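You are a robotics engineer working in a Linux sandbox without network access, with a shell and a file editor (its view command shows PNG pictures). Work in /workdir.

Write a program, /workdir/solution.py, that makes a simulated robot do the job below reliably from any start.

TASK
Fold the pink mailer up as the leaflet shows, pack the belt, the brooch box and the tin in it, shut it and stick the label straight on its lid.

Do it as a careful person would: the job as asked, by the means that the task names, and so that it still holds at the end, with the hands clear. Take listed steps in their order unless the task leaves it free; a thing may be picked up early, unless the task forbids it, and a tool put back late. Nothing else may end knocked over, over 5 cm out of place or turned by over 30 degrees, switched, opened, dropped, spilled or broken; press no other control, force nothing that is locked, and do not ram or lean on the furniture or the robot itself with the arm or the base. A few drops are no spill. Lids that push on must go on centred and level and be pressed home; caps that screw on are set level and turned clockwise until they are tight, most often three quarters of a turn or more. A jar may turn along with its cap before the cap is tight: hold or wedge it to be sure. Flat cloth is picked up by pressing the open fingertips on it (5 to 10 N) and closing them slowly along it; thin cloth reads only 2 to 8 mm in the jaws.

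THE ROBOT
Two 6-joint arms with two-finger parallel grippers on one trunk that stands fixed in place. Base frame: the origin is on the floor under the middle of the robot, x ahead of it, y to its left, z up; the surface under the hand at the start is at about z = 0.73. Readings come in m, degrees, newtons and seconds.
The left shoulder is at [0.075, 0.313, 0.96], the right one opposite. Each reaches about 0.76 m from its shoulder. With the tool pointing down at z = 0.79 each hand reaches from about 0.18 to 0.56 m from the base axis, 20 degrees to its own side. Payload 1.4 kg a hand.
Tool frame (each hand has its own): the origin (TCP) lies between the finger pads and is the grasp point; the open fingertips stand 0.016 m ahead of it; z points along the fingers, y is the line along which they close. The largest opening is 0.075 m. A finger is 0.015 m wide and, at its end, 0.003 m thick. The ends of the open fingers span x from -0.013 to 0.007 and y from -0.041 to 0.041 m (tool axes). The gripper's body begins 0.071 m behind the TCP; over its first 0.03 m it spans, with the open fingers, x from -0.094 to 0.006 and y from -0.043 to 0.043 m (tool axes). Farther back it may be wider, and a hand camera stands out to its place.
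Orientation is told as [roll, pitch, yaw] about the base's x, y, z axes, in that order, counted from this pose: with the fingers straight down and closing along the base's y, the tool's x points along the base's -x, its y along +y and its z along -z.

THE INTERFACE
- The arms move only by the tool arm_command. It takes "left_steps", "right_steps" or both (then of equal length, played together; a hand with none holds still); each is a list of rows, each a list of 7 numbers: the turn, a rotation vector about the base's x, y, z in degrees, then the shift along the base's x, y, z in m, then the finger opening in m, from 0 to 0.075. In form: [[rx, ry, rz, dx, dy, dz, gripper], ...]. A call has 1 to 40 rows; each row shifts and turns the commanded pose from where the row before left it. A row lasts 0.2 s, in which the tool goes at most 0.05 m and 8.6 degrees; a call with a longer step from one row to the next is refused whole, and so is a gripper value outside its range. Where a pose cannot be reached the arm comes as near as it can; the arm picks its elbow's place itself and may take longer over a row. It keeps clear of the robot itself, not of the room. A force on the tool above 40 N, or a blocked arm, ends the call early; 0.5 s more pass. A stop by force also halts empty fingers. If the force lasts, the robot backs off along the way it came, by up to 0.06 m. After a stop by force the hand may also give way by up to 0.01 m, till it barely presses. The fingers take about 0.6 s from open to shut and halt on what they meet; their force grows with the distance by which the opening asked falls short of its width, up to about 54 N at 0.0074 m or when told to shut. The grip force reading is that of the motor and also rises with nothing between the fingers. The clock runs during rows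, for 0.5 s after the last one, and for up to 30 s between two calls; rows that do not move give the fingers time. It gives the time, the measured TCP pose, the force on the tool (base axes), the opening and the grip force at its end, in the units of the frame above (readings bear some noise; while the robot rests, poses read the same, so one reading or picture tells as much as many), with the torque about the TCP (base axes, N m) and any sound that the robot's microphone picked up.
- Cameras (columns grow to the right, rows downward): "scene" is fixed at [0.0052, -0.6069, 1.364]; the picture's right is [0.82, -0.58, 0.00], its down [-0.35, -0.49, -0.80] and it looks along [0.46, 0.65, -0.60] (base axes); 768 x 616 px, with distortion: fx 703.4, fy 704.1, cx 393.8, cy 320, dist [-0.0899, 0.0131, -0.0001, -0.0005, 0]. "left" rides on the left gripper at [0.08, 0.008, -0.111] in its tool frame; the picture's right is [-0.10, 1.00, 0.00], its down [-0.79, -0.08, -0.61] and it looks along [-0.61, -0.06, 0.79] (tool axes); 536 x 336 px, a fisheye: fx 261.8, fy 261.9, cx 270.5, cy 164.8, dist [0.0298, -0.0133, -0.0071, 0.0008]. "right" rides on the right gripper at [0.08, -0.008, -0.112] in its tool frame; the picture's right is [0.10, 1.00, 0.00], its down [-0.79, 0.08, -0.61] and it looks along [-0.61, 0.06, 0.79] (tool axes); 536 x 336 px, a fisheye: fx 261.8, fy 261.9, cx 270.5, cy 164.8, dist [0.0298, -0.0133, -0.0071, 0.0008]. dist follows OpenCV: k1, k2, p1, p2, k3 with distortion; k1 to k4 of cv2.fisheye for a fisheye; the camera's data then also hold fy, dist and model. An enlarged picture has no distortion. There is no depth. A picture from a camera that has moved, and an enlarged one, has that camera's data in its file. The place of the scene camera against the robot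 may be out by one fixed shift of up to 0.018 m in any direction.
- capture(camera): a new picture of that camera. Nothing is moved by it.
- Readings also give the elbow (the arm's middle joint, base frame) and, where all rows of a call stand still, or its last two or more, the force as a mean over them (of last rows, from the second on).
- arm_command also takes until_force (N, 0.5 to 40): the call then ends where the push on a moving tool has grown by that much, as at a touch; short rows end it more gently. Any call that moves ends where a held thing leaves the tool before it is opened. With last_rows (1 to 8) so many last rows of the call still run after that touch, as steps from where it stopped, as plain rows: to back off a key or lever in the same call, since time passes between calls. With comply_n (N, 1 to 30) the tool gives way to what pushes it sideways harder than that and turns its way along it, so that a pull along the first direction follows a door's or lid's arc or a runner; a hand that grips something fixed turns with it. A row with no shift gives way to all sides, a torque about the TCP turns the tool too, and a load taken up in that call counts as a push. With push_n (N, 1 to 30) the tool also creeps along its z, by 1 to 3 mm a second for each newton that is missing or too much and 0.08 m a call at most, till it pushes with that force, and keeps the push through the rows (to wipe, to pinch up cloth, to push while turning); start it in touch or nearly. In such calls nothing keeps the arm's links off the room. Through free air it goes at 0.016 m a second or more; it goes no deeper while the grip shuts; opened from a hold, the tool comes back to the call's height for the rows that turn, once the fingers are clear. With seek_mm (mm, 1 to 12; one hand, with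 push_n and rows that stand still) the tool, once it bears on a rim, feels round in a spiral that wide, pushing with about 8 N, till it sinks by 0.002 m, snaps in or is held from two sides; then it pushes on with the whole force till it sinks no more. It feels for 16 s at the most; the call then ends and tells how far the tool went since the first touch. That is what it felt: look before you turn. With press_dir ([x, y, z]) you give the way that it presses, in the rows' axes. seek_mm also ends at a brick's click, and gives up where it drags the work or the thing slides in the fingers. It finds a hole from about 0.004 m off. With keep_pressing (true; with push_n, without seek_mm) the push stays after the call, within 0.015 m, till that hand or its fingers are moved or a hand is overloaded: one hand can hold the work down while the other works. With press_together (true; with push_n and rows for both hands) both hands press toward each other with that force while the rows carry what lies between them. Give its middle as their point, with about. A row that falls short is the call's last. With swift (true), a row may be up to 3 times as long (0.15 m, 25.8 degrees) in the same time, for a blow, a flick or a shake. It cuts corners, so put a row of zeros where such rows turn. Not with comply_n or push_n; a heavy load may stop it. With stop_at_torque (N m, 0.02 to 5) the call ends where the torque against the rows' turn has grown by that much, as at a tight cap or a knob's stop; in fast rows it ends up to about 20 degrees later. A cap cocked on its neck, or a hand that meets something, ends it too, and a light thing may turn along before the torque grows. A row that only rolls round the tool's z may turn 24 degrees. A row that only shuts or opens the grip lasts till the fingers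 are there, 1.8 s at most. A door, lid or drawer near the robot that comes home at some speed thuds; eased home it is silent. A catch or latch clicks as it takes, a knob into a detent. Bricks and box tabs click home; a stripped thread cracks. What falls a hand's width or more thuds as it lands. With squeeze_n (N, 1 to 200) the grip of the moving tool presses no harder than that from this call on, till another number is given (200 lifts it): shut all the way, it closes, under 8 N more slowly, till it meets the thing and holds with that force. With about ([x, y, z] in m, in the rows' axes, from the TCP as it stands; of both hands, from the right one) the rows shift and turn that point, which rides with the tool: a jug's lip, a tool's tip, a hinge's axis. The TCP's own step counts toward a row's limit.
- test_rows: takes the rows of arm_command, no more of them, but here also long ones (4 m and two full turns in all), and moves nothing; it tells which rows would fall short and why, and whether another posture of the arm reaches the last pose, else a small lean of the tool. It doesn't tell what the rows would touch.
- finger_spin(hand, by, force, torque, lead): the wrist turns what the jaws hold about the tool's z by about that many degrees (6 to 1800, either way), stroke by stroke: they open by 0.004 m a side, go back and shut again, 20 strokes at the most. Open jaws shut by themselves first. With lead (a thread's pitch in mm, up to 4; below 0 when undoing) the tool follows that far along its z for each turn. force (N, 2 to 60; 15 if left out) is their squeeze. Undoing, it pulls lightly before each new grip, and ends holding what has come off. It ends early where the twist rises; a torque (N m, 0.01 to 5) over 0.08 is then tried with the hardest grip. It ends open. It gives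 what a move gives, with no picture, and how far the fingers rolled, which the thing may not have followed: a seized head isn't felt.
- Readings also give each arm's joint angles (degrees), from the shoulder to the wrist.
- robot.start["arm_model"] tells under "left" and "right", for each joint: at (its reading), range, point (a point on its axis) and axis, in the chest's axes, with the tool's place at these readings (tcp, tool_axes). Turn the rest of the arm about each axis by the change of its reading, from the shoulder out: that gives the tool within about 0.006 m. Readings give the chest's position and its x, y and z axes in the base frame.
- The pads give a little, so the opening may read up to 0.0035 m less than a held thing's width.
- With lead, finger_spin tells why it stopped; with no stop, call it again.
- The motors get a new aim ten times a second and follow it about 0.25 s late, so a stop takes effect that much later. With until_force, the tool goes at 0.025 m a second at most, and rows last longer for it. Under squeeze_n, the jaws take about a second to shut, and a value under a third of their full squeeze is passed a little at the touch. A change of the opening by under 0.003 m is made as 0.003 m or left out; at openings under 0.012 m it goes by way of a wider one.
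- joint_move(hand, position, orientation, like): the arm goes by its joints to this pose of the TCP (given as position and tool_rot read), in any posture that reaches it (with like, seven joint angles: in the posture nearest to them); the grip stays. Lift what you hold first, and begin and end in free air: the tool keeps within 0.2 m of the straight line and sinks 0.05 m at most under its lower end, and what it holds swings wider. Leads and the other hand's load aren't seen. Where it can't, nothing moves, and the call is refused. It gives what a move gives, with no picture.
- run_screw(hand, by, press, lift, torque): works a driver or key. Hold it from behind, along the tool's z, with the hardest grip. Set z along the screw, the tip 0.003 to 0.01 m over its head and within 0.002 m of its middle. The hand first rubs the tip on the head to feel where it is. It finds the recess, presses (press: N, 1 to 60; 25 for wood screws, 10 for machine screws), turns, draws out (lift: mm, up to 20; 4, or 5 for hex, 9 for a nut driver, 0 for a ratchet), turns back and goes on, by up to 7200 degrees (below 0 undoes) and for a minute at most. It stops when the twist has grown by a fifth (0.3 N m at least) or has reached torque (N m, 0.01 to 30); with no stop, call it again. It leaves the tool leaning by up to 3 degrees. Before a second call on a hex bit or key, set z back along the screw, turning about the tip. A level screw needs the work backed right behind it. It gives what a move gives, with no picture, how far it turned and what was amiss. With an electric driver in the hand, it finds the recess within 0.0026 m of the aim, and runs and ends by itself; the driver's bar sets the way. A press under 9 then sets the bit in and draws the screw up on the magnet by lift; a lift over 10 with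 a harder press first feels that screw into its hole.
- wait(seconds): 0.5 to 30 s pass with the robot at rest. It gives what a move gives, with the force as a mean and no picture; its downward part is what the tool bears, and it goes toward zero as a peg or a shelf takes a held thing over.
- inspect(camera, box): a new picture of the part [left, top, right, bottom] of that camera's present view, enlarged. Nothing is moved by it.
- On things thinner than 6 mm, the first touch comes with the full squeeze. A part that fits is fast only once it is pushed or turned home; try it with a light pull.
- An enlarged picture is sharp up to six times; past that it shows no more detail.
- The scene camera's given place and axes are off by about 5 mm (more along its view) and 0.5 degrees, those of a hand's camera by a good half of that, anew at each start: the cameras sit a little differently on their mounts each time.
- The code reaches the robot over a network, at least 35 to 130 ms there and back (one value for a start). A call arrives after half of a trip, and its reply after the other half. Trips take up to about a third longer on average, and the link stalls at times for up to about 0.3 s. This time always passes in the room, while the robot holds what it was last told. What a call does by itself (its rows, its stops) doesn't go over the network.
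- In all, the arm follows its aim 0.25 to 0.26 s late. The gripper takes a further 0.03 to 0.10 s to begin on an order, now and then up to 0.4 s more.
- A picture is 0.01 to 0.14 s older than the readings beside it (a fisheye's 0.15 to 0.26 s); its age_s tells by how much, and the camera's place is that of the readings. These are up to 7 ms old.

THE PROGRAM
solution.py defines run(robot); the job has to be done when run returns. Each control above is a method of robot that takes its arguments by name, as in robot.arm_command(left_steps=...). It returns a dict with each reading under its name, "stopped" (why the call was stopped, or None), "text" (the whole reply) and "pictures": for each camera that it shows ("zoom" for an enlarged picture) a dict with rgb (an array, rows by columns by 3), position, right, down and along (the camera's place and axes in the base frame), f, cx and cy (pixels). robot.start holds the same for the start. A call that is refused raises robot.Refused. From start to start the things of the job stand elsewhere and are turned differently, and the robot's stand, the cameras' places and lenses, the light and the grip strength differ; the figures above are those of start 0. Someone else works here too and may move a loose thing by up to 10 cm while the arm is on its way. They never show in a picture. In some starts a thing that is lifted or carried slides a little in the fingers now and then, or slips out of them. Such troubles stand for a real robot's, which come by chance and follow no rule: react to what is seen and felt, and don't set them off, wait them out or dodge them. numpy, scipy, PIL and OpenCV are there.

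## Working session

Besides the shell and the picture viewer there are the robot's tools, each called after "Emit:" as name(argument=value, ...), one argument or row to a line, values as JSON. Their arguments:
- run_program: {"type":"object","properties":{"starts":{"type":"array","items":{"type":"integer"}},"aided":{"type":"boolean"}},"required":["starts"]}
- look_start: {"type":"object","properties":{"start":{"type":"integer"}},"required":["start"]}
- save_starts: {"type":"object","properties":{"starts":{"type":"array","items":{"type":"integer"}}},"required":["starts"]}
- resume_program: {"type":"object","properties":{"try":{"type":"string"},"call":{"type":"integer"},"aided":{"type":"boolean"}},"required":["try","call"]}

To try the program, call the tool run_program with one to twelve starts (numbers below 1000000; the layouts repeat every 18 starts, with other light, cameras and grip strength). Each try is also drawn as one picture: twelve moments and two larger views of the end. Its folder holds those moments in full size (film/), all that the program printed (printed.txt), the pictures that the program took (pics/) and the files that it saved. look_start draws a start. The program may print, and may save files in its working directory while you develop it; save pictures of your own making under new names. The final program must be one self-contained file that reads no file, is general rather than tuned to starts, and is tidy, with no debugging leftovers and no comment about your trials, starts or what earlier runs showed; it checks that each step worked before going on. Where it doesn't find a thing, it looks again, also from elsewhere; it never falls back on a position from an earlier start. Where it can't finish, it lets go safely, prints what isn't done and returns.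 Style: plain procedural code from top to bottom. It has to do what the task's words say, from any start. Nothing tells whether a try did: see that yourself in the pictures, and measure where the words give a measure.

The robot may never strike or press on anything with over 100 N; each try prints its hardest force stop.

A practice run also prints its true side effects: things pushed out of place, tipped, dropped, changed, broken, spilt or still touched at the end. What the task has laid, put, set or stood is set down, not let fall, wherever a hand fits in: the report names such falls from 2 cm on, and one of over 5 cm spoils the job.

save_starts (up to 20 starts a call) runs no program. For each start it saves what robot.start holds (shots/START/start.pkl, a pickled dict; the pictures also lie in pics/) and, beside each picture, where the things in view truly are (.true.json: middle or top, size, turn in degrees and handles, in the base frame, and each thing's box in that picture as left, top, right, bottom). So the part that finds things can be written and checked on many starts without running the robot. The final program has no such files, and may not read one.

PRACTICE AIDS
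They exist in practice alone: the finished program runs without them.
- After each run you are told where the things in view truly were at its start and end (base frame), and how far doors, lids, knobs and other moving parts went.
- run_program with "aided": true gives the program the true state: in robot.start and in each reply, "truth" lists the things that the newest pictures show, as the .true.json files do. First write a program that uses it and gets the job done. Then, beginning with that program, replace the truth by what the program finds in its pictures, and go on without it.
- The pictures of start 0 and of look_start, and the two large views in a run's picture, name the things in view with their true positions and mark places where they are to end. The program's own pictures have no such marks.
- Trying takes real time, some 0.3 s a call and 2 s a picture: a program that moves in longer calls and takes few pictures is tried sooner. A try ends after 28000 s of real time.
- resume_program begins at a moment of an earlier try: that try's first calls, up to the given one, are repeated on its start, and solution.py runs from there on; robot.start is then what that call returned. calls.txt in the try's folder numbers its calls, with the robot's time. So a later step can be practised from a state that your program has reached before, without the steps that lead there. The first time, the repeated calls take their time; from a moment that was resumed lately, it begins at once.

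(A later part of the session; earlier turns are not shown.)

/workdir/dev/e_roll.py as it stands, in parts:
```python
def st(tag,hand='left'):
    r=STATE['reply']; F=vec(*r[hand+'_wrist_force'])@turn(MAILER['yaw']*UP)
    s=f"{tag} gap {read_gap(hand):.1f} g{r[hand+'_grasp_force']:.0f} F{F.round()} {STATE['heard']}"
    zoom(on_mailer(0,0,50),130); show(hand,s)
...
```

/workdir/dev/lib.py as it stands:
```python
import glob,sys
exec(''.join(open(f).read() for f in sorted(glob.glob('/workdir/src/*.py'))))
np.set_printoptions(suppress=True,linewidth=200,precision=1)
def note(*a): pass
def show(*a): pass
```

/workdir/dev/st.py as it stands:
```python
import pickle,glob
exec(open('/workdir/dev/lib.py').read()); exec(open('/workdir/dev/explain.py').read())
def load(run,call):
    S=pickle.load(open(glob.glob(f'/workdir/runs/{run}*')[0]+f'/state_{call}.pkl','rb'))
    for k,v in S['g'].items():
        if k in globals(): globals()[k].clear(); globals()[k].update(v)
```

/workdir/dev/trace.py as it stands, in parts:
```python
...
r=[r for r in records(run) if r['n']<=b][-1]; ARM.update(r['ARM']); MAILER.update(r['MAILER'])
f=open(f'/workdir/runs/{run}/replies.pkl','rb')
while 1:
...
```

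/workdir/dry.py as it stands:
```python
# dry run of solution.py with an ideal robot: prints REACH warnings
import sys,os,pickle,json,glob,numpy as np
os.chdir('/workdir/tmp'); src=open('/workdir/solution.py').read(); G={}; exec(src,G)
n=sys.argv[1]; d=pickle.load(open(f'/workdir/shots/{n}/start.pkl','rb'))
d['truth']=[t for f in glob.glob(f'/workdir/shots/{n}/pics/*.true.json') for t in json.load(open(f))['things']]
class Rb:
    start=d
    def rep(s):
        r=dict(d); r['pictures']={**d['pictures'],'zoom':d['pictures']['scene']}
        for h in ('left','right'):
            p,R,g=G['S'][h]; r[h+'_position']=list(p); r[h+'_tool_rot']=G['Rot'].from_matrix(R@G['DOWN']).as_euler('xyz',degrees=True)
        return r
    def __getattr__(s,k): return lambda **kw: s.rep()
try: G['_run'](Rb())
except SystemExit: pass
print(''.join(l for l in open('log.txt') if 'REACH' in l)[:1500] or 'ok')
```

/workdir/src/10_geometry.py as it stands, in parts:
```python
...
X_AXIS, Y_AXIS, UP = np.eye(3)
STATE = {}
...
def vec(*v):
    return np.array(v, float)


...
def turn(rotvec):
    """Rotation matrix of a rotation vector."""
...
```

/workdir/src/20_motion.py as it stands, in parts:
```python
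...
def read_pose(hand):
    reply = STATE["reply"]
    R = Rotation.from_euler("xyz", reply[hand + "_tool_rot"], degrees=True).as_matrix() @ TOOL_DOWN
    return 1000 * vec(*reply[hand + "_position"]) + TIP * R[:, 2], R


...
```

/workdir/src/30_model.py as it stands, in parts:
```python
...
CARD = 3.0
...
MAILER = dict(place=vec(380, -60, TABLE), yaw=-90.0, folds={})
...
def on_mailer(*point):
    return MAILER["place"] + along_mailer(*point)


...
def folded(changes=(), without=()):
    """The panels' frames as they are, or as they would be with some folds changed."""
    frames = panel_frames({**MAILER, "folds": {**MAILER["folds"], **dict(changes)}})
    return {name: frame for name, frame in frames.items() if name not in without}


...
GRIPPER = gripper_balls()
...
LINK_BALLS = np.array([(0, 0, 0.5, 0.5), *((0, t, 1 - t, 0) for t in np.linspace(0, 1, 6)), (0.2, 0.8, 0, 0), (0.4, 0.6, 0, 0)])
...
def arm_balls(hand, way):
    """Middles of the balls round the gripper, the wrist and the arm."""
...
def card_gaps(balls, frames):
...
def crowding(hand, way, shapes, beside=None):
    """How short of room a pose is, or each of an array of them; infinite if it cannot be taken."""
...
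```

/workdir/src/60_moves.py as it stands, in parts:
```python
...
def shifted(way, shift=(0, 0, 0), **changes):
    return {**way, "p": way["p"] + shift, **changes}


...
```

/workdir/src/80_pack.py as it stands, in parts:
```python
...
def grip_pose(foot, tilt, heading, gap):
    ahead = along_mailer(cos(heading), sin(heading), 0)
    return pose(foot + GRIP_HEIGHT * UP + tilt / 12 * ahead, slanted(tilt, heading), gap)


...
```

```bash
cd /workdir; cat > tmp/bw.py <<'E'
import sys,pickle,re,glob
exec(open('/workdir/dev/lib.py').read())
for run in [f'077_start{s}' for s in range(28,40)]+[f'074_start{s}' for s in range(18,28)]:
    try: L=open(f'/workdir/runs/{run}/log.txt').read().split('\n')
    except: continue
    R={}
    f=open(f'/workdir/runs/{run}/replies.pkl','rb')
    while 1:
        try: n,k,kw,rep=pickle.load(f)
        except EOFError: break
        R[n]=(k,kw,rep)
    last=None
    for l in L:
        w=l.split()
        if len(w)<2: continue
        if w[1]=='place': place=re.sub(' +',' ',l)
        if w[1]=='rocked': last=(int(w[0]),'left' if w[2]=='r' else 'right',l)
        if w[1]=='first' and last:
            n,h,_=last
            k,kw,rep=R[n+2]
            STATE['reply']=rep; p,Rr=read_pose(h)
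            m=re.search(r'M\[(.*?)\] (-?\d+) t(\d+)',last[2]); yaw=float(m[2])
            z=Rr[:,2]@turn(yaw*UP)
            print(run,n,h,'swing',round(np.degrees(np.arcsin(z[1]/np.hypot(*z[:2])))),'pitch',round(-np.degrees(np.arcsin(z[2]))),m[0],'->',l[l.find('M['):][:60],'|',place[-42:])
E
python3 tmp/bw.py
```

```text
077_start28 390 left swing 36 pitch 29 M[357 -26 753] -89 t10 -> M[355 -30 731] -92 t0 fw=80 lfe=-1 rbe=1 rfe=-1 rwt=1 | 359 place 0.4 [358.3 -16. 730.3] -87.4 0
077_start28 501 left swing 36 pitch 29 M[360 -29 753] -91 t9 -> M[359 -33 731] -94 t0 fw=80 lfe=-1 rbe=1 rfe=-1 rwt=1 | 462 place 0.0 [360.2 -18.8 730.3] -90.4 0
077_start28 618 left swing 48 pitch 28 M[364 -33 754] -94 t10 -> M[363 -41 731] -99 t0 fw=80 lfe=-1 rbe=2 rfe=-1 row=1 rwt=1 | 573 place 0.8 [364.3 -21.3 730.3] -93.1 0
077_start28 735 left swing 36 pitch 28 M[360 -27 751] -91 t9 -> M[357 -29 731] -94 t0 fw=80 lfe=-1 rbe=1 rfe=-1 rwt=1 | 690 place 21.0 [358. -15. 730.3] -90.0 0
077_start28 850 left swing 47 pitch 28 M[362 -29 753] -94 t9 -> M[363 -40 731] -99 t0 bw=1 fw=80 lfe=-1 rbe=1 rfe=-1 row=1 r | 807 place 0.6 [361.5 -18.4 730.3] -92.9 0
077_start28 963 left swing 36 pitch 28 M[359 -28 756] -92 t11 -> M[355 -30 731] -93 t0 bw=87 fw=80 lfe=-1 llw=18 l=8 rbe=1 rf | 922 place 21.0 [358. -15. 730.3] -90.0 0
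077_start29 388 left swing 25 pitch 28 M[378 -91 750] -90 t8 -> M[381 -94 731] -93 t0 bw=92 fw=74 l=7 rbe=1 rwt=1 t=1 | 349 place 32.8 [366. -90. 730.3] -90.0 0
077_start30 379 left swing 14 pitch 25 M[341 -69 752] -91 t11 -> M[343 -71 731] -95 t0 bw=91 fw=84 lfe=-7 l=7 rbe=1 rfe=-8 t= | 344 place 36.2 [326. -60. 730.8] -90.0 0
077_start31 392 left swing 47 pitch 30 M[369 -49 753] -88 t9 -> M[365 -57 731] -92 t0 fw=81 lfe=-1 rbe=1 rfe=-1 riw=1 rwt=1 | 351 place 2.5 [367.5 -48. 730.2] -88.3 0
077_start31 499 left swing 36 pitch 29 M[359 -29 754] -90 t10 -> M[356 -33 731] -93 t0 fw=81 lfe=-1 rbe=1 rfe=-1 rwt=1 | 464 place 21.9 [358. -30. 730.2] -90.0 0
077_start31 610 left swing 46 pitch 29 M[359 -34 752] -93 t9 -> M[354 -40 731] -97 t0 fw=81 lfe=-1 rbe=1 rfe=-1 rwt=1 | 571 place 1.4 [359.1 -33.4 730.2] -93.7 0
077_start31 721 left swing 35 pitch 30 M[359 -32 753] -90 t10 -> M[360 -38 731] -93 t0 bw=91 fw=81 lfe=-1 llw=12 l=7 rfe=-1 r | 682 place 21.1 [358. -30. 730.2] -90.0 0
077_start32 385 left swing 15 pitch 28 M[368 -32 751] -90 t9 -> M[370 -33 731] -93 t0 bw=91 fw=80 lfe=-1 l=8 rbe=1 rfe=-1 rw | 342 place 27.8 [358. -30. 730.3] -90.0 0
077_start33 352 left swing 37 pitch 32 M[394 -30 753] -98 t9 -> M[394 -29 731] -100 t0 fw=82 lfe=-1 rbe=1 rfe=-1 rwt=1 | 307 place 45.5 [382. -30. 730.4] -98.0 0
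077_start33 455 left swing 38 pitch 32 M[397 -33 754] -101 t10 -> M[398 -31 736] -102 t5 bw=85 fw=82 lfe=-1 llw=-1 low=3 l=8 r | 22 place 23.3 [382.8 -33.7 730.4] -100.7 0
077_start34 344 left swing 19 pitch 29 M[366 -39 752] -92 t9 -> M[368 -41 731] -95 t0 bw=89 fw=80 lfe=-1 l=8 rbe=1 rfe=-1 rw | 299 place 24.5 [358. -30. 730.8] -90.0 0
077_start35 438 left swing 16 pitch 30 M[375 -17 750] -90 t9 -> M[376 -20 731] -94 t0 bw=91 fw=83 lfe=-5 l=8 rbe=1 rfe=-5 rw | 395 place 24.7 [366. -15. 730.6] -90.0 0
077_start36 404 left swing 24 pitch 35 M[372 -37 754] -88 t10 -> M[371 -39 731] -90 t0 bw=90 fw=80 lfe=-1 l=8 rbe=1 rfe=-1 t= | 359 place 23.2 [366. -45. 730.9] -90.0 0
077_start37 400 left swing 15 pitch 26 M[373 -23 752] -91 t9 -> M[374 -24 731] -94 t0 bw=90 fw=82 lfe=-1 l=7 rbe=1 rfe=-1 rw | 361 place 24.0 [366. -15. 730.4] -90.0 0
077_start38 414 left swing 13 pitch 29 M[312  42 752] -66 t9 -> M[313  40 731] -69 t0 bw=83 fw=83 l=13 rbe=1 rfe=-1 rlw=1 rw | 371 place 88.6 [310. 45. 730.3] -66.0 0
077_start39 445 left swing 38 pitch 26 M[378 -25 754] -89 t10 -> M[374 -30 731] -93 t0 bw=89 fw=82 lfe=-1 llw=1 l=8 rbe=1 rfe | 408 place 0.5 [365. -16.2 730.8] -88.3 0
074_start18 400 left swing 46 pitch 34 M[380 -25 749] -86 t8 -> M[382 -26 731] -88 t0 fw=80 lfe=-1 rbe=1 rfe=-1 rwt=1 | 363 place 16.4 [376.2 -34.7 730.8] -87.7 0
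074_start18 511 left swing 45 pitch 30 M[386 -28 749] -88 t8 -> M[387 -25 731] -89 t0 fw=81 lbe=1 lfe=-1 low=1 rbe=1 rfe=-1  | 472 place 9.7 [382. -37.2 730.8] -90.4 0
074_start18 622 left swing 23 pitch 29 M[390 -24 750] -89 t8 -> M[392 -28 731] -93 t0 bw=90 fw=80 lfe=-1 llw=1 l=8 rbe=1 rfe | 583 place 13.3 [387. -36.4 730.8] -91.0 0
074_start19 358 left swing 13 pitch 20 M[377 -19 748] -90 t7 -> M[375 -23 731] -94 t0 bw=90 fw=81 l=8 rbe=1 rfe=-1 rlw=1 rwt | 321 place 25.9 [366. -15. 730.3] -90.0 0
074_start20 445 left swing 14 pitch 23 M[314  57 752] -66 t9 -> M[317  55 731] -69 t0 bw=86 fw=82 l=11 rbe=1 rfe=-1 rlw=1 rw | 410 place 95.3 [310. 60. 730.4] -66.0 0
074_start21 452 left swing 48 pitch 24 M[353 -19 751] -107 t8 -> M[352 -25 731] -109 t0 fw=83 lfe=-1 rbe=1 rfe=-1 riw=1 rwt=1 | 409 place 24.0 [343. -11.2 730.7] -106.0 0
074_start21 563 left swing 38 pitch 20 M[370 -19 754] -91 t10 -> M[365 -34 731] -93 t0 fw=83 lbe=12 lfe=-1 rbe=1 rfe=-1 row=1 | 524 place 21.3 [358. -15. 730.7] -90.0 0
074_start21 660 left swing 37 pitch 20 M[367 -35 751] -93 t9 -> M[362 -47 731] -94 t0 bw=86 fw=83 lbe=15 lfe=-1 l=9 rfe=-1 | 635 place 0.6 [354.9 -26.4 730.7] -91.5 0
074_start22 550 left swing 47 pitch 22 M[350 -45 749] -98 t8 -> M[352 -43 731] -98 t0 fw=81 lfe=-1 low=1 rbe=1 rfe=-1 rwt=1 | 507 place 8.1 [345.5 -44.3 730.5] -97.9 0
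074_start22 661 left swing 46 pitch 30 M[355 -45 749] -98 t8 -> M[356 -48 731] -101 t0 fw=81 lfe=-1 rbe=1 rfe=-1 row=1 rwt=1 | 622 place 12.5 [350.7 -42.2 730.5] -98.3 0
074_start22 772 left swing 46 pitch 23 M[363 -33 746] -89 t7 -> M[366 -26 731] -90 t0 fw=81 lfe=-1 rbe=1 rfe=-1 rwt=1 | 733 place 21.4 [358. -30. 730.5] -90.0 0
074_start22 881 left swing 46 pitch 23 M[371 -26 746] -89 t7 -> M[375 -21 731] -90 t0 fw=81 lfe=-1 low=1 rbe=1 rfe=-1 rwt=1 | 844 place 17.0 [365.9 -25.6 730.5] -90.1 0
074_start22 988 right swing 24 pitch 24 M[376 -19 751] -90 t9 -> M[378 -18 731] -88 t0 bw=89 fw=81 lfe=-1 l=8 rbe=1 rfe=-1 rl | 953 place 31.9 [373.6 -19.9 730.5] -89.8 1
074_start23 404 left swing 45 pitch 22 M[371 -19 746] -90 t7 -> M[374 -11 731] -90 t0 fw=82 lbe=1 lfe=-1 low=1 rbe=1 rfe=-1  | 359 place 28.1 [366. -15. 730.8] -90.0 0
074_start23 521 left swing 45 pitch 23 M[375 -15 747] -90 t7 -> M[378 -10 731] -91 t0 fw=82 lbe=1 lfe=-1 low=1 rbe=1 rfe=-1  | 476 place 14.5 [370.4 -12.7 730.8] -90.2 0
074_start23 634 left swing 15 pitch 23 M[379 -11 753] -91 t9 -> M[383 -15 731] -95 t0 bw=91 fw=82 llw=1 l=7 rbe=1 rfe=-1 rlw | 593 place 6.1 [374.2 -11.5 730.8] -90.6 0
074_start24 334 left swing 14 pitch 25 M[328 -11 749] -89 t8 -> M[330 -14 731] -92 t0 bw=89 fw=82 l=8 rbe=1 rfe=-1 t=1 | 301 place 29.2 [334. -15. 730.] -90.0 0
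074_start25 402 left swing 43 pitch 31 M[397 -75 750] -89 t8 -> M[399 -80 731] -92 t0 fw=81 lfe=-1 rbe=1 rfe=-1 rwt=1 | 363 place 55.7 [398. -75. 730.6] -90.0 0
074_start25 519 left swing 44 pitch 27 M[403 -81 748] -92 t7 -> M[404 -85 731] -95 t0 fw=81 lfe=-1 rbe=1 rfe=-1 rwt=1 | 474 place 26.1 [401.6 -81.6 730.6] -92.9 0
074_start25 624 left swing 44 pitch 24 M[407 -88 745] -95 t6 -> M[412 -80 731] -95 t0 fw=81 lbe=1 lfe=-1 rbe=1 rfe=-1 rwt=1 | 591 place 32.0 [406.4 -87. 730.6] -95.8 0
074_start25 735 left swing 44 pitch 24 M[416 -84 747] -95 t7 -> M[419 -77 731] -95 t0 fw=81 lbe=1 lfe=-1 rbe=1 rfe=-1 rwt=1 | 696 place 47.5 [414. -82.4 730.6] -95.8 0
074_start25 830 left swing 44 pitch 31 M[397 -74 749] -89 t8 -> M[399 -79 731] -92 t0 fw=81 lfe=-1 rbe=1 rwt=1 | 807 place 52.9 [398. -75. 730.6] -90.0 0
074_start25 945 left swing 45 pitch 27 M[403 -80 750] -92 t8 -> M[402 -85 731] -95 t0 fw=81 rbe=1 rwt=1 | 902 place 27.2 [401.4 -81. 730.6] -92.9 0
074_start25 1044 left swing 44 pitch 24 M[406 -86 747] -94 t7 -> M[410 -81 731] -95 t0 fw=81 low=1 rbe=1 rwt=1 | 017 place 30.9 [404.5 -86.5 730.6] -95.6 0
074_start26 390 left swing 24 pitch 25 M[401  -9 751] -89 t9 -> M[401 -12 731] -92 t0 bw=90 fw=82 lfe=-1 l=8 rbe=1 rfe=-1 t= | 351 place 45.1 [406. -15. 730.7] -90.0 0
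```

```bash
cd /workdir; for s in 28 29 31 32 33 34 36 37 38 39; do echo "== $s"; grep -E "^[0-9]+ (brooch|belt|tin|down|TROUBLE|grip)" runs/077_start$s/log.txt | sed -E 's/ +/ /g; s/\[ /[/g; s/M\[.*//' | cut -c1-150; done 2>/dev/null | head -90
```

```text
== 28
1483 TROUBLE the right hand did not get hold of the card
1670 TROUBLE the right hand did not get hold of the card
1721 TROUBLE the left hand did not get hold of its side wall
1768 TROUBLE the left hand did not get hold of its side wall
1807 TROUBLE the left hand did not get hold of its side wall
== 29
1008 TROUBLE the left side's tabs did not click
1101 TROUBLE a flap does not give way to the left hand
1290 TROUBLE the right hand did not get hold of the card
1349 TROUBLE the right hand did not get hold of the card
== 31
1223 TROUBLE the right hand did not get hold of the card
1520 TROUBLE the left side's tabs did not click
1825 TROUBLE the left side's tabs did not click
1954 TROUBLE the right hand did not get hold of the card
== 32
1029 grip 43.6 l aim [-350.4 14.2 12. ] is [-349.1 10.9 9.2] 
1045 down l aim [20. 27.2 8. ] is [18.2 25.2 8.7] 
1045 brooch box[18. 26. 11.] 1 t1 belt[-266. 11. 14.] 0 t0 tin[-426. 14. 14.] 0 t0
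1054 brooch box[41. 30. 11.] 6 t0 belt[-266. 11. 14.] 0 t0 tin[-426. 14. 14.] 0 t0
1081 grip 51.3 l aim [-276.1 7.2 12. ] is [-275.1 3.4 9.6] 
1099 down l aim [-21. 24. 8.] is [-25.2 21.4 8.8] 
1099 brooch box[34. 24. 11.] 6 t0 belt[-24. 21. 12.] 0 t2 tin[-433. 5. 14.] 0 t0
1108 brooch box[35. 29. 11.] 6 t0 belt[-32. 25. 11.] -2 t0 tin[-433. 5. 14.] 0 t0
1133 grip 44.9 l aim [-436.7 0.6 6. ] is [-434. 0.5 5.5] 
1151 down l aim [-1. -15. 8.] is [-3.9 -20.1 5.7] 
1151 brooch box[35. 22. 11.] 6 t0 belt[-32. 17. 11.] -2 t0 tin[-4. -25. 11.] -1 t0
1156 brooch box[36. 22. 11.] 6 t0 belt[-32. 18. 11.] -2 t0 tin[-2. -25. 11.] -1 t0
1173 TROUBLE the tin is not where it was
== 33
1048 grip 43.7 l aim [-246.3 174.2 12. ] is [-245.9 171.6 8.5] 
1062 down l aim [20. 27.2 8. ] is [18.3 26.9 9. ] 
1062 brooch box[16. 27. 11.] 0 t1 belt[-168. 163. 14.] -5 t0 tin[-328. 175. 14.] -5 t0
1071 brooch box[39. 34. 11.] 2 t0 belt[-168. 163. 14.] -5 t0 tin[-328. 175. 14.] -5 t0
1104 grip 50.9 l aim [-182.4 153.3 12. ] is [-183.2 150.6 7.7] 
1120 down l aim [-21. 24. 8.] is [-24.5 22. 7.3] 
1120 brooch box[27. 27. 11.] 2 t0 belt[-26. 23. 11.] -5 t1 tin[-344. 158. 14.] -5 t0
1129 brooch box[31. 33. 11.] 4 t0 belt[-34. 30. 11.] -3 t0 tin[-344. 158. 14.] -5 t0
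1156 grip 44.8 l aim [-346.5 159.7 12. ] is [-346.5 157.8 8.3] 
1174 down l aim [-1. -15. 8.] is [1.2 -11.9 21.9] 
1174 brooch box[29. 24. 11.] 3 t0 belt[-36. 21. 11.] -3 t0 tin[0. -12. 25.] -6 t8
1179 brooch box[29. 24. 11.] 3 t0 belt[-36. 21. 11.] -3 t0 tin[-2. -12. 20.] -5 t28
== 34
1013 TROUBLE the right hand did not get hold of the card
1377 TROUBLE the left side's tabs did not click
1438 TROUBLE the left hand did not get hold of the card
== 36
1054 TROUBLE the left side's tabs did not click
1361 TROUBLE the left side's tabs did not click
1761 TROUBLE the left side's tabs did not click
== 37
1056 TROUBLE the left side's tabs did not click
1169 TROUBLE a flap does not give way to the left hand
1452 TROUBLE the right hand did not get hold of the card
== 38
1192 grip 49.3 l aim [-445. -38.3 12. ] is [-444.2 -41.9 9.8] 
1208 down l aim [-216.5 103.9 5. ] is [-220. 100.1 2.7] 
1208 brooch box[-215. 104. 8.] -74 t1 belt[-519. -58. 14.] -145 t0 tin[-369. -4. 14.] -145 t0
1213 brooch box[-215. 104. 8.] -74 t0 belt[-519. -58. 14.] -145 t0 tin[-369. -4. 14.] -145 t0
1225 TROUBLE the brooch box is not where it was
1235 TROUBLE the brooch box is not where it was
1251 TROUBLE the brooch box is not where it was
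1267 TROUBLE the brooch box is not where it was
1290 grip 49.3 l aim [-221.6 105. 6. ] is [-225.2 105. 3.5] 
1308 down l aim [20. 27.2 8. ] is [16.1 24.6 7.5] 
1308 brooch box[20. 18. 11.] -75 t1 belt[-519. -58. 14.] -145 t0 tin[-369. -4. 14.] -145 t0
1317 brooch box[43. 27. 11.] -68 t0 belt[-519. -58. 14.] -145 t0 tin[-369. -4. 14.] -145 t0
1330 TROUBLE there is no room for the left hand to work
1333 TROUBLE there is no room for the left hand to work
1336 TROUBLE there is no room for the left hand to work
1339 TROUBLE there is no room for the left hand to work
1342 TROUBLE there is no room for the left hand to work
1345 TROUBLE there is no room for the left hand to work
== 39
295 TROUBLE the arms cannot make a move: right hand would fall short: row 1, 2 (row 1: the arm would meet the other arm; short by 0.004 m and 0.0 degr
1078 grip 49.4 l aim [-379.8 -6.6 12. ] is [-380.7 -7.9 8.9] 
1098 down l aim [20. 27.2 8. ] is [17.9 26.2 8.3] 
1098 brooch box[19. 24. 12.] -84 t1 belt[-297. -15. 14.] -5 t0 tin[-454. 15. 14.] -5 t0
1107 brooch box[40. 36. 11.] -79 t0 belt[-297. -15. 14.] -5 t0 tin[-454. 15. 14.] -5 t0
1140 grip 50.9 l aim [-306.9 -27.8 12. ] is [-309.5 -28.5 9.3] 
1158 down l aim [-21. 24. 8.] is [-23.4 22.3 6.9] 
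1158 brooch box[34. 28. 11.] -79 t0 belt[-22. 21. 11.] -16 t1 tin[-461. 9. 14.] -5 t0
1167 brooch box[36. 36. 11.] -78 t0 belt[-34. 28. 11.] -16 t0 tin[-461. 9. 14.] -5 t0
1198 grip 44.9 l aim [-468. 2.4 12. ] is [-466.9 -0. 7.5] 
1214 down l aim [-1. -15. 8.] is [0. -16.1 14. ] 
1214 brooch box[31. 23. 11.] -79 t0 belt[-40. 16. 11.] -16 t0 tin[1. -14. 20.] -4 t30
1219 brooch box[31. 23. 11.] -79 t0 belt[-40. 18. 11.] -16 t0 tin[-2. -13. 20.] -4 t28
1520 TROUBLE a place is out of the right arm's reach
1543 TROUBLE a place is out of the right arm's reach
```

```bash
cd /workdir; cat > tmp/mm.py <<'E'
import sys,pickle
exec(open('/workdir/dev/lib.py').read())
run,a,b=sys.argv[1],int(sys.argv[2]),int(sys.argv[3])
f=open(f'/workdir/runs/{run}/replies.pkl','rb'); last=None
while 1:
    try: n,k,kw,rep=pickle.load(f)
    except EOFError: break
    if a<=n<=b and 'truth' in rep:
        T={t['name']:t for t in rep['truth']}
        if 'pink mailer' in T:
            m=T['pink mailer']; c=1000*vec(*m['centre']); R=turn(m['yaw']*UP)
            s=f"M{c.round()} {m['yaw']:.0f} t{m['tilt']} lid={T.get('pink mailer lid',{}).get('now')} "+' '.join(f"{k[:3]}{((1000*vec(*T[k]['centre'])-c)@R)[:2].round()}" for k in('belt','brooch box','tin') if k in T and np.linalg.norm(1000*vec(*T[k]['centre'])-c)<100)
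            if s!=last: print(n,k[:3],s)
            last=s
E
python3 tmp/mm.py 077_start33 1030 1180; python3 tmp/mm.py 077_start39 1070 1220; grep -n "TIP" src/10_geometry.py | head -3
```

```text
1030 arm M[371. -27. 731.] -90 t0 lid=1.6 
1052 arm M[371. -27. 732.] -90 t0 lid=1.5 bro[19. 21.]
1054 arm M[371. -27. 731.] -90 t0 lid=1.5 bro[16. 20.]
1056 arm M[371. -27. 732.] -90 t0 lid=1.4 bro[18. 22.]
1059 arm M[373. -27. 734.] -89 t2 lid=0.8 bro[17. 28.]
1061 arm M[374. -27. 732.] -90 t0 lid=-2.5 bro[16. 27.]
1064 arm M[377. -27. 732.] -90 t0 lid=-0.4 bro[17. 26.]
1066 arm M[377. -27. 731.] -90 t0 lid=-0.1 bro[17. 27.]
1068 arm M[382. -37. 731.] -91 t0 lid=None bro[29. 27.]
1070 arm M[382. -37. 731.] -91 t0 lid=0.1 bro[29. 27.]
1108 arm M[382. -37. 731.] -91 t0 lid=0.1 bel[-19.  18.] bro[29. 27.]
1110 arm M[382. -37. 731.] -91 t0 lid=0.1 bel[-20.  18.] bro[29. 27.]
1112 arm M[382. -37. 731.] -91 t0 lid=0.1 bel[-21.  17.] bro[29. 27.]
1113 tes M[382. -37. 731.] -91 t0 lid=0.1 bel[-22.  16.] bro[29. 27.]
1114 arm M[382. -37. 731.] -91 t0 lid=0.1 bro[29. 27.]
1117 arm M[383. -37. 733.] -91 t2 lid=-0.0 bel[-22.  25.] bro[30. 27.]
1119 arm M[384. -38. 731.] -91 t0 lid=-2.7 bel[-24.  23.] bro[29. 27.]
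1122 arm M[386. -38. 732.] -91 t1 lid=-0.6 bel[-24.  23.] bro[32. 27.]
1124 arm M[386. -38. 732.] -91 t0 lid=-1.0 bel[-24.  23.] bro[32. 27.]
1126 arm M[390. -40. 731.] -90 t0 lid=None bel[-34.  24.] bro[31. 26.]
1128 arm M[390. -40. 731.] -90 t0 lid=0.1 bel[-34.  24.] bro[31. 26.]
1138 arm M[390. -40. 731.] -90 t0 lid=None bel[-34.  24.] bro[31. 26.]
1160 arm M[390. -40. 731.] -90 t0 lid=0.1 bel[-34.  24.] bro[31. 26.] tin[  2. -24.]
1162 arm M[390. -40. 731.] -90 t0 lid=0.1 bel[-34.  24.] bro[31. 26.] tin[  2. -23.]
1164 arm M[390. -40. 731.] -90 t0 lid=0.1 bel[-34.  24.] bro[31. 26.] tin[  1. -23.]
1166 arm M[390. -40. 731.] -90 t0 lid=0.1 bel[-34.  24.] bro[31. 26.] tin[  1. -22.]
1168 arm M[390. -40. 731.] -90 t0 lid=0.1 bel[-34.  24.] bro[31. 26.] tin[ -0. -22.]
1171 arm M[390. -40. 731.] -90 t0 lid=None bel[-34.  24.] bro[31. 26.] tin[  2. -10.]
1176 arm M[390. -40. 731.] -90 t0 lid=None bel[-34.  24.] bro[31. 26.] tin[ -0. -10.]
1178 arm M[390. -40. 731.] -90 t0 lid=0.1 bel[-34.  24.] bro[31. 26.] tin[ -0. -10.]
1070 tes M[393.   2. 731.] -85 t0 lid=None 
1082 arm M[393.   2. 731.] -85 t0 lid=-0.5 
1084 arm M[393.   2. 731.] -85 t0 lid=-0.5 bro[18. 20.]
1088 arm M[393.   2. 732.] -85 t0 lid=-0.5 
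1090 arm M[393.   2. 731.] -85 t0 lid=-0.5 
1095 arm M[394.   2. 735.] -85 t4 lid=-0.7 bro[17. 28.]
1097 arm M[394.   1. 732.] -85 t1 lid=-5.2 bro[16. 28.]
1100 arm M[397.   2. 733.] -85 t1 lid=-2.0 bro[17. 28.]
1102 arm M[398.   2. 732.] -84 t0 lid=-2.0 bro[18. 26.]
1104 arm M[406.  -4. 731.] -85 t0 lid=None bro[32. 28.]
1106 arm M[406.  -4. 731.] -85 t0 lid=-1.4 bro[32. 28.]
1127 arm M[406.  -4. 731.] -85 t0 lid=None bro[32. 28.]
1142 arm M[406.  -4. 731.] -85 t0 lid=-1.4 bro[32. 28.]
1144 arm M[406.  -4. 731.] -85 t0 lid=-1.4 bel[-23.  15.] bro[32. 28.]
1146 arm M[406.  -4. 731.] -85 t0 lid=-1.4 bel[-25.  15.] bro[32. 28.]
1148 arm M[406.  -4. 731.] -85 t0 lid=-1.4 bro[32. 28.]
1150 arm M[406.  -4. 731.] -85 t0 lid=-1.4 bel[-24.  12.] bro[32. 28.]
1152 arm M[406.  -4. 731.] -85 t0 lid=-1.4 bro[32. 28.]
1155 arm M[406.  -4. 734.] -85 t2 lid=-1.4 bel[-23.  21.] bro[32. 28.]
1157 arm M[408.  -5. 732.] -84 t0 lid=-3.8 bel[-24.  20.] bro[32. 28.]
1160 arm M[409.  -4. 732.] -84 t0 lid=-2.4 bel[-23.  21.] bro[35. 28.]
1162 arm M[410.  -4. 732.] -84 t0 lid=-2.4 bel[-23.  20.] bro[35. 27.]
1164 arm M[415.  -5. 731.] -84 t0 lid=None bel[-37.  20.] bro[33. 29.]
1166 arm M[415.  -5. 731.] -84 t0 lid=-1.5 bel[-37.  20.] bro[33. 29.]
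1175 arm M[415.  -5. 731.] -84 t0 lid=None bel[-37.  20.] bro[33. 29.]
1202 arm M[415.  -5. 731.] -84 t0 lid=-1.5 bel[-37.  20.] bro[33. 29.] tin[  0. -19.]
1204 arm M[415.  -5. 731.] -84 t0 lid=-1.5 bel[-37.  20.] bro[33. 29.] tin[ -0. -20.]
1206 arm M[415.  -5. 731.] -84 t0 lid=-1.5 bel[-37.  20.] bro[33. 29.]
1208 arm M[415.  -5. 731.] -84 t0 lid=-1.5 bel[-37.  20.] bro[33. 29.] tin[  3. -16.]
1211 arm M[415.  -5. 731.] -84 t0 lid=None bel[-37.  20.] bro[33. 29.] tin[ 3. -6.]
1213 arm M[415.  -5. 731.] -84 t0 lid=None bel[-37.  20.] bro[33. 30.] tin[ 4. -8.]
1216 arm M[415.  -5. 731.] -84 t0 lid=None bel[-38.  22.] bro[33. 30.] tin[ 2. -7.]
1218 arm M[415.  -5. 731.] -84 t0 lid=-1.5 bel[-38.  22.] bro[33. 30.] tin[ 1. -7.]
84:# A pose is that of the middle of the fingertips, which stand TIP ahead of the robot's TCP.
87:TIP = 16.0
```

```bash
cd /workdir; cat dev/st.py; ls runs/077_start33/*.pkl | tr '\n' ' '; cat dev/dry.py
```

```text
import pickle,glob
exec(open('/workdir/dev/lib.py').read()); exec(open('/workdir/dev/explain.py').read())
def load(run,call):
    S=pickle.load(open(glob.glob(f'/workdir/runs/{run}*')[0]+f'/state_{call}.pkl','rb'))
    for k,v in S['g'].items():
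        if k in globals(): globals()[k].clear(); globals()[k].update(v)
runs/077_start33/replies.pkl runs/077_start33/state_0.pkl runs/077_start33/state_1023.pkl runs/077_start33/state_1208.pkl runs/077_start33/state_1363.pkl runs/077_start33/state_1454.pkl runs/077_start33/state_1561.pkl runs/077_start33/state_1617.pkl runs/077_start33/state_165.pkl runs/077_start33/state_1752.pkl runs/077_start33/state_215.pkl runs/077_start33/state_307.pkl runs/077_start33/state_422.pkl runs/077_start33/state_525.pkl runs/077_start33/state_674.pkl runs/077_start33/state_821.pkl runs/077_start33/state_923.pkl runs/077_start33/views.pkl # dry run: python3 dev/dry.py LAYOUT[,LAYOUT..] [first [last]]  or  RUN:CALL [last];  V=1 explains each plan
import sys,os,pickle,time
exec(open('/workdir/dev/lib.py').read()); exec(open('/workdir/dev/layouts.py').read())
V=os.environ.get('V'); OUT=[]
def note(*a):
    if isinstance(a[0],str) and a[0] in('room','plan','hold','no plan at','TROUBLE','no view','place','drag to'):
        if V: print(' ',*[round(x) if isinstance(x,float) and x<1e9 else x for x in a])
        elif a[0] in('room','plan','hold'): OUT.append(f'{a[0][0]}{a[1][0].upper()}{a[2]:.0f}')
        else: OUT.append(' '.join(str(round(x) if isinstance(x,float) else x) for x in a))
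def closeup(*a,**k): pass
keep=closeup
snap=pause=things=lab=settle=fit_mailer=calibrate=closeup
tstr=lambda:''
[exec(open('/workdir/'+f).read(),globals()) for f in os.environ.get('EXP','').split()]
if V: exec(open('/workdir/dev/explain.py').read())
def take(h): return {'x':1}
def look_for(name,hand,places):
    if name=='label' and hand=='left': THINGS[name]=dict(foot=places[0],yaw=0)
    if not view_over(hand,places[0]): OUT.append('noview:'+name)
    furnish()
def spot(*a): return True
def locate(*a): return dict(clearness=0)
_push=push_aside
def push_aside(name,down,w):
    _push(name,down,w); THINGS[name]['foot']=on_mailer(GOODS[name]['push'],GOODS[name]['spot'][1],3)
class Rb:
    start=pickle.load(open('/workdir/shots/16/start.pkl','rb'))
def play(ways,**o):
    for way in ways:
        for h in way: row_to(h,way[h])
    w={h:ARM[h]['aim'] for h in HANDS}; STATE['heard']+='click'*(fold('front wall')==90 and STATE.get('chg',0)>0)
    v=min(room_gaps(h,w[h],[w[other(h)]]).min() for h in ways[0])
    if v<0: OUT.append(f'!!{"".join(h[0] for h in ways[0])}{in_mailer(w[h]["p"]).round()}{v:.0f}'+str([(h[0],room_gaps(h,w[h],[]).min().round().item(),int(room_gaps(h,w[h],[w[other(h)]]).argmin())) for h in ways[0]]))
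    return len(ways),None
def jump(h,w): ARM[h]['exact']=True
def true_pose(h): return (ARM[h]['aim']['p'],ARM[h]['aim']['R']) if 'aim' in ARM[h] else read_pose(h)
def read_gap(h): return ARM[h]['aim']['gap'] if 'aim' in ARM[h] else 75
_cw=change_walls
def change_walls(*a): _cw(*a); STATE['chg']=1
_repeat=repeat
def repeat(step,done,panels,tries):
    for _ in range(tries):
        if done(): return
        step(); withdraw()
        if os.environ.get('LOOK'): look()
        if fold('right back ear')>0 and fold('left outer wall')<10: MAILER['folds']['back wall']=74
    raise Failed('tries')
if not os.environ.get('LOOK'): look=closeup
def go(first,last):
    for s in STEPS[first:last]:
        t=time.time(); OUT.clear()
        if V: print('--',s.__name__)
        try: s()
        except Failed as e: print('  ',s.__name__,*OUT,'FAILED',e); break
        print('  ',s.__name__,*OUT,f'({time.time()-t:.0f}s)',flush=True)
if ':' in sys.argv[1]:
    run,call=sys.argv[1].split(':')
    S=pickle.load(open(glob.glob(f'/workdir/runs/{run}*')[0]+f'/state_{call}.pkl','rb'))
    for k,v in S['g'].items():
        if k in globals(): globals()[k].clear(); globals()[k].update(v)
    STATE['robot']=Rb(); go(S['i'],int(sys.argv[2]) if len(sys.argv)>2 else 99)
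else:
  for i in map(int,sys.argv[1].split(',')):
    start_arms(Rb()); set_layout(i); print('layout',i,MAIL[i])
    for h in HANDS: row_to(h,home(h))
    STATE['table edge']=outline_points()[:,0].min()-8
    if os.environ.get('LOOK'): survey()
    go(1,int(sys.argv[2]) if len(sys.argv)>2 else 99)
```

```bash
cd /workdir; cat > tmp/pk.py <<'E'
exec(open('/workdir/dev/st.py').read())
load('077_start33',1023)
print(MAILER['place'],MAILER['yaw'],MAILER['folds'])
for X in (350,370,400):
  MAILER['place'][0]=X
  for tilt,y in ((38,24),(42,22),(44,22),(46,24),(48,24),(21,-20),(24,-17),(19,-22)):
    r=[]
    for x in ((20,-21) if y>0 else (-1,)):
        w=grip_pose(on_mailer(x,y,CARD),tilt,90,58)
        b=arm_balls('left',w); F=folded()
        g={k:card_gaps(b+0,{k:F[k]})[GRIPPER[:,2].size and slice(None)] for k in('lid','front wall','left inner wall','right inner wall')}
        hi=np.r_[GRIPPER[:,2]<-25,[True]*(1+len(LINK_BALLS))]
        r.append(f"c{crowding('left',w,[],[]):.0f}/{crowding('left',shifted(w,85*UP),[],[]):.0f} "+' '.join(f"{k[:2]}{v[hi].min():.0f}" for k,v in g.items()))
    print(X,tilt,y,r)
E
python3 tmp/pk.py
```

```text
[362.4 -30.5 730.4] -90.37786743466815 {'front wall': 90.0, 'back wall': 90.0, 'lid': 3.00531886360298, 'right front ear': 90.0, 'right back ear': 90.0, 'left front ear': 90.0, 'left back ear': 90.0, 'left outer wall': 86.88112345674918, 'left wall top': 90.0, 'left inner wall': 90.0, 'right outer wall': 91.62556716882207, 'right wall top': 90.0, 'right inner wall': 90.0}
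350 38 24 ['c0/0 li-10 fr23 le27 ri3', 'c0/0 li-10 fr23 le7 ri27']
350 42 22 ['c0/0 li-1 fr15 le26 ri2', 'c0/0 li-1 fr15 le6 ri26']
350 44 22 ['c0/0 li3 fr12 le24 ri2', 'c0/0 li3 fr12 le6 ri24']
350 46 24 ['c0/0 li4 fr10 le18 ri2', 'c0/0 li4 fr10 le6 ri18']
350 48 24 ['c0/0 li8 fr6 le13 ri2', 'c0/0 li8 fr6 le6 ri13']
350 21 -20 ['c0/0 li7 fr8 le28 ri25']
350 24 -17 ['c0/0 li8 fr7 le28 ri25']
350 19 -22 ['c0/0 li6 fr8 le28 ri26']
370 38 24 ['c0/0 li-10 fr23 le27 ri3', 'c0/0 li-10 fr23 le7 ri27']
370 42 22 ['c0/0 li-1 fr15 le26 ri2', 'c0/0 li-1 fr15 le6 ri26']
370 44 22 ['c0/0 li3 fr12 le24 ri2', 'c0/0 li3 fr12 le6 ri24']
370 46 24 ['c0/0 li4 fr10 le18 ri2', 'c0/0 li4 fr10 le6 ri18']
370 48 24 ['c0/0 li8 fr6 le13 ri2', 'c0/0 li8 fr6 le6 ri13']
370 21 -20 ['c0/0 li7 fr8 le28 ri25']
370 24 -17 ['c0/0 li8 fr7 le28 ri25']
370 19 -22 ['c0/0 li6 fr8 le28 ri26']
400 38 24 ['c0/0 li-10 fr23 le27 ri3', 'c0/0 li-10 fr23 le7 ri27']
400 42 22 ['c0/0 li-1 fr15 le26 ri2', 'c0/0 li-1 fr15 le6 ri26']
400 44 22 ['c0/0 li3 fr12 le24 ri2', 'c0/0 li3 fr12 le6 ri24']
400 46 24 ['c0/0 li4 fr10 le18 ri2', 'c0/0 li4 fr10 le6 ri18']
400 48 24 ['c0/0 li8 fr6 le13 ri2', 'c0/0 li8 fr6 le6 ri13']
400 21 -20 ['c0/0 li7 fr8 le28 ri25']
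400 24 -17 ['c0/0 li8 fr7 le28 ri25']
400 19 -22 ['c0/0 li6 fr8 le28 ri26']
```

```bash
cd /workdir; cat dev/moved.py; for d in runs/07[347]_start*; do awk -v d=$d '$2=="LOOK"{split($6,a,","); if (sqrt(a[1]^2+a[2]^2)>28) print d,$1,$4,$5,$6}' $d/log.txt; done | head -40; grep -l -i "someone\|moved by" runs/07*/*.txt | head
```

```text
# moved.py RUN START name : calls at which a thing's true place changed
import pickle,sys,numpy as np
f=open(f'/workdir/runs/{sys.argv[1]}_start{sys.argv[2]}/replies.pkl','rb'); last=None
while True:
    try: n,k,kw,r=pickle.load(f)
    except EOFError: break
    for t in r.get('truth',[]):
        if t['name']==sys.argv[3]:
            c=1000*np.array(t['centre'])
            if last is None or np.linalg.norm(c-last[1])>3: print(last and last[0],'->',n,c.round(),t['yaw'],t.get('size') if last is None else '')
            last=(n,c)
runs/073_start2 212 moved [-24.9 -34.
runs/074_start21 217 c=0.98 moved -8.4,-44.6,-12.5
runs/074_start23 1306 c=0.73 moved -150.7,-54.8,-36.5
runs/074_start27 197 c=0.97 moved -20.3,-74.0,-26.1
runs/074_start27 246 c=0.98 moved -20.5,-69.1,-24.0
runs/074_start27 295 c=0.97 moved -8.3,-65.8,-25.9
runs/077_start28 1518 c=0.78 moved 104.7,-5.9,-1.2
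runs/077_start28 1705 c=0.58 moved 62.0,-26.3,0.1
runs/077_start28 1797 c=0.51 moved 56.6,-29.0,4.5
runs/077_start29 1327 c=0.70 moved -34.2,23.6,5.0
runs/077_start30 934 c=0.83 moved 75.0,17.8,7.9
runs/077_start30 1636 c=0.92 moved -135.5,-32.4,-5.2
runs/077_start31 1258 c=0.86 moved 25.7,11.8,-0.6
runs/077_start34 1050 c=0.89 moved -89.6,-39.1,-11.8
runs/077_start34 1414 c=0.91 moved -101.8,-50.3,-12.9
```

```bash
cd /workdir; cat > tmp/mv.py <<'E'
import pickle,sys,glob,numpy as np
for d in sorted(glob.glob('/workdir/runs/07[347]_start*')):
    f=open(d+'/replies.pkl','rb'); last={}; out=[]
    while True:
        try: n,k,kw,r=pickle.load(f)
        except EOFError: break
        except Exception: break
        hp=[1000*np.array(r[h+'_position']) for h in('left','right')] if 'left_position' in r else None
        for t in r.get('truth',[]):
            if t['name'] in('belt','tin','brooch box','label','order tray','pink mailer'):
                c=1000*np.array(t['centre']); l=last.get(t['name'])
                if l is not None and np.linalg.norm(c-l[1])>18 and abs(c[2]-l[1][2])<2 and hp and min(np.linalg.norm(p-c) for p in hp)>(150 if t['name']=='pink mailer' else 70) and n-l[0]<(4 if t['name']=='pink mailer' else 9999):
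                    out.append(f"{t['name']} {l[0]}->{n} {(c-l[1]).round()}")
                last[t['name']]=(n,c)
    print(d[-11:],out[:5])
E
python3 tmp/mv.py; tail -5 runs/077_start33/printed.txt; ls runs/077_start33
```

```text
/073_start0 []
073_start10 []
073_start11 []
073_start13 []
073_start15 []
073_start17 []
/073_start2 []
/073_start4 []
/073_start6 []
/073_start9 []
074_start18 []
074_start19 []
074_start20 ['pink mailer 205->206 [ 30. -31.   0.]']
074_start21 ['pink mailer 186->187 [-11.  17.  -1.]', 'pink mailer 238->239 [20. -4.  0.]']
074_start22 ['belt 2145->2146 [-17.  -8.   0.]', 'brooch box 2145->2146 [-18.  -7.   0.]', 'tin 2145->2146 [-17.  -8.   0.]']
074_start23 ['pink mailer 186->187 [ 8. 76.  0.]']
074_start24 []
074_start25 ['pink mailer 186->187 [10. 63.  0.]']
074_start26 []
074_start27 ['pink mailer 166->167 [-33.  30.   0.]']
077_start28 ['pink mailer 186->187 [ 22. -16.  -1.]', 'label 1771->1772 [-26.  -7.  -1.]', 'label 1804->1805 [ 30. -19.   1.]']
077_start29 ['pink mailer 176->177 [-32.  44.   0.]']
077_start30 ['pink mailer 176->177 [35. 82.  0.]']
077_start31 ['pink mailer 186->187 [16. 20.  0.]']
077_start32 ['belt 369->370 [-19. 104.   0.]', 'brooch box 369->370 [-16. 104.   0.]', 'tin 369->370 [-13. 104.   0.]', 'order tray 343->436 [-16. 106.   0.]', 'brooch box 1557->1558 [-21.  -4.   0.]']
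077_start33 ['belt 334->335 [ 8. 21.  0.]', 'brooch box 334->335 [ 9. 21.  0.]', 'tin 334->335 [10. 22.  0.]', 'order tray 308->337 [ 9. 22.  0.]']
077_start34 ['pink mailer 1025->1026 [-73.  79.  -1.]']
077_start35 []
077_start36 ['pink mailer 186->187 [-15.  57.   0.]']
077_start37 ['pink mailer 186->187 [-27.  20.   0.]']
077_start38 ['pink mailer 205->206 [24.  0.  0.]']
077_start39 ['pink mailer 186->187 [26.  8.  0.]']
calls.txt
film
film.png
log.txt
pics
printed.txt
replies.pkl
solution.py
state_0.pkl
state_1023.pkl
state_1208.pkl
state_1363.pkl
state_1454.pkl
state_1561.pkl
state_1617.pkl
state_165.pkl
state_1752.pkl
state_215.pkl
state_307.pkl
state_422.pkl
state_525.pkl
state_674.pkl
state_821.pkl
state_923.pkl
views.pkl
```

```bash
cd /workdir; cat dev/vlib.py; cat tmp/q2.py | head -30; sed -n 1,75p src/40_vision.py
```

```text
exec(open('/workdir/dev/lib.py').read()); sys.path.insert(0,'/workdir/dev'); from vw import *; import time
def load(r):
    MAILER.clear(); MAILER.update(r['MAILER']); ARM.update(r['ARM']); ROOM.clear(); ROOM.update(r['ROOM']); THINGS.clear(); THINGS.update(r['THINGS'])
    for v in r['views']:
        if 'arms' not in v:
            h=v['camera']; v['arms']={other(h):home(other(h)),h:pose(*forward(h,v['q']+joint_error(h,v['q']))[:2],v['gap'])}
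        add_features(v)
    return r['views']
def centre(r,n):
    T=r['T0']; o=T.get('o',vec(400,-50,0)); return turn(T['y']*UP)@(1000*vec(*r['truth'][n]['centre'])-o)+o+T['d']*vec(1,1,0)
def draw_thing(im,v,n,t,col=(255,0,0)):
    S=SHAPES[n]
    for z in {0,S['height']}:
        for u in project(v,t['foot']+S['points']@turn(t['yaw']*UP).T+z*UP): cv2.circle(im,tuple((u*16).astype(int)),12,col,-1,cv2.LINE_AA,4)
def truth_mailer(r):
    m=r['truth']['pink mailer']; c=centre(r,'pink mailer')
    return dict(place=vec(c[0],c[1],r['MAILER']['place'][2]),yaw=m['yaw']+r['T0']['y'],folds={k:t['now'] for k,t in r['truth'].items() if 'now' in t})
def draw_mailer(im,v,m,col=(0,255,0),k=1):
    for name,(R,t) in panel_frames(m).items():
        o=PANELS[name]['outline']; P=edge_samples([np.vstack([o,o[:1]])],5)[:,:2]@R[:,:2].T+t
        P=P+np.sign((v['eye']-t)@R[:,2])*1.5*R[:,2]
        P=P[first_hit(panel_frames(m),v['eye'],P)>0.975]
        if len(P):
            for u in project(v,P): cv2.circle(im,tuple(((u*k+(k-1)/2)*16).astype(int)),9,col,-1,cv2.LINE_AA,4)
    return im
exec(open('/workdir/dev/vlib.py').read())
ims=[]
for run,n,name in (('077_start38',1225,'brooch box'),('077_start32',1173,'tin'),('077_start38',1321,'brooch box')):
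    r=[r for r in records(run) if r['n']<=n and r['kind']=='thing'][-1]; v=load(r)[0]
    c=centre(r,name); foot=on_ground(c); f=locate(name,[v],foot,24); print(r['n'],f,foot)
    im=v['rgb'].copy(); draw_thing(im,v,name,dict(foot=foot,yaw=r['truth'][name]['yaw']+r['T0']['y']),(0,255,0)); draw_thing(im,v,name,f)
    col=SHAPES[name]['colour'](*v['tones'].transpose(2,0,1)[:3]); g=np.dstack([np.clip(128+150*col,0,255)*(1-0.5*v['behind arms'])]*3).astype(np.uint8)
    u=project(v,foot).astype(int); x0,y0=np.clip(u-(90,70),0,(536-180,336-140))
    ims.append(np.vstack([cv2.resize(a[y0:y0+140,x0:x0+180],None,fx=2.5,fy=2.5) for a in (im,g)]))
cv2.imwrite('/workdir/tmp/a.png',np.hstack(ims)[...,::-1])


# ---------------------------------------------------------------- pictures

def camera_pose(view):
    """Where a hand's camera truly was, by the present calibration."""
    hand, q = view["camera"], view["q"]
    p, R = forward(hand, q + joint_error(hand, q, view["load"]))[:2]
    mount = ARM[hand]["mount"]
    return p + R @ (view["mounted"][0] + mount[:3]), R @ turn(mount[3:]) @ view["mounted"][1]


def take(camera):
    view = dict(STATE["robot"].capture(camera=camera)["pictures"][camera], camera=camera)
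    view["eye"], view["axes"] = given_pose(view)
    if camera in HANDS:
        p, R = read_pose(camera)
        view.update(q=read_joints(camera), load=ARM[camera]["load"], gap=read_gap(camera),
                    mounted=(R.T @ (view["eye"] - p), R.T @ view["axes"]))
        view["eye"], view["axes"] = camera_pose(view)
    view["arms"] = {hand: pose(*true_pose(hand), read_gap(hand)) for hand in HANDS}
    add_features(view)
    return view


def arm_mask(view):
    """Where the arms, the gripper that carries the camera too, or the picture's border may hide something."""
    mask = np.ones(view["rgb"].shape[:2], np.uint8)
    mask[3:-3, 3:-3] = 0
    if view.get("model") == "fisheye":
        rows, columns = np.indices(mask.shape)
        mask[np.hypot(columns - view["cx"], rows - view["cy"]) > 1.03 * view["f"]] = 1
    spokes = np.array([np.eye(3), -np.eye(3)]).reshape(6, 3)
    spokes = unit(np.vstack([spokes, spokes + np.roll(spokes, 1, 0), spokes + np.roll(spokes, 2, 0)]))
    for hand, way in view["arms"].items():
        own = hand == view["camera"]
        pixels = project(view, arm_balls(hand, way)[:, None] + (RADII + (2 if own else 7))[:, None, None] * spokes)
        parts = [np.flatnonzero((GRIPPER[:, 4] == finger) & (GRIPPER[:, 2] > -110)) for finger in (1, -1, 0)]
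        for part in parts + ([] if own else [[i - 1, i] for i in range(parts[2][-1] + 1, len(RADII))]):
            corners = pixels[part].reshape(-1, 2)
            corners = corners[np.abs(corners - (view["cx"], view["cy"])).max(1) < 2 * view["f"]]
            if len(corners):
                cv2.fillConvexPoly(mask, cv2.convexHull(corners.astype(np.int32)), 1)
    return mask.astype(np.float32)


def pinkness(tones):
    return (tones[..., 0] + tones[..., 2]) / 2 - tones[..., 1]


def add_features(view):
    """'pink' is high on the card; 'hidden' marks the border and what is as dark as a gripper; 'tones' are logarithms."""
    rgb = view["rgb"].astype(np.float32)
    pink = cv2.GaussianBlur((rgb[..., 0] + rgb[..., 2]) / 2 - 0.8 * rgb[..., 1], (0, 0), 0.8)
    light = cv2.GaussianBlur(rgb.mean(2), (0, 0), 1.5)
    hue = cv2.GaussianBlur((rgb[..., 0] + rgb[..., 2]) / 2 - rgb[..., 1], (0, 0), 2)
    dark = (light < 0.5 * np.median(light[hue >= np.percentile(hue, 96)])).astype(np.uint8)
    hidden = cv2.dilate(cv2.morphologyEx(dark, cv2.MORPH_OPEN, np.ones((7, 7))), np.ones((9, 9)))
    hidden[:2] = hidden[-2:] = hidden[:, :2] = hidden[:, -2:] = 1
    view.update({"pink": pink, "hidden": hidden.astype(np.float32), "behind arms": arm_mask(view)})
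    tones = view["tones"] = np.dstack([np.log(cv2.GaussianBlur(rgb, (0, 0), 0.8) + 8), view["behind arms"]])
    greys = (np.abs(pinkness(tones) + 0.025) < 0.055) & (view["behind arms"] == 0)
    tones[..., 1] += np.median(np.append(pinkness(tones)[greys], 0))
    card = (pinkness(tones) > 0.045) | (rgb[..., 0] > 250) | (view["behind arms"] > 0)
    view["off card"] = cv2.distanceTransform(1 - cv2.morphologyEx(card.astype(np.uint8), cv2.MORPH_OPEN, np.ones((3, 3))), cv2.DIST_L2, 3)


def project(view, points, eye=None, camera_axes=None):
    """Pixels of points; far outside the picture for those that the lens cannot see."""
    q = (points - (view["eye"] if eye is None else eye)) @ (view["axes"] if camera_axes is None else camera_axes)
    radius = np.hypot(q[..., 0], q[..., 1]) + 1e-9
    angle = np.arctan2(radius, q[..., 2])
    k = view.get("dist", np.zeros(5))
    if view.get("model") == "fisheye":
        seen, t = angle < 1.25, angle
```

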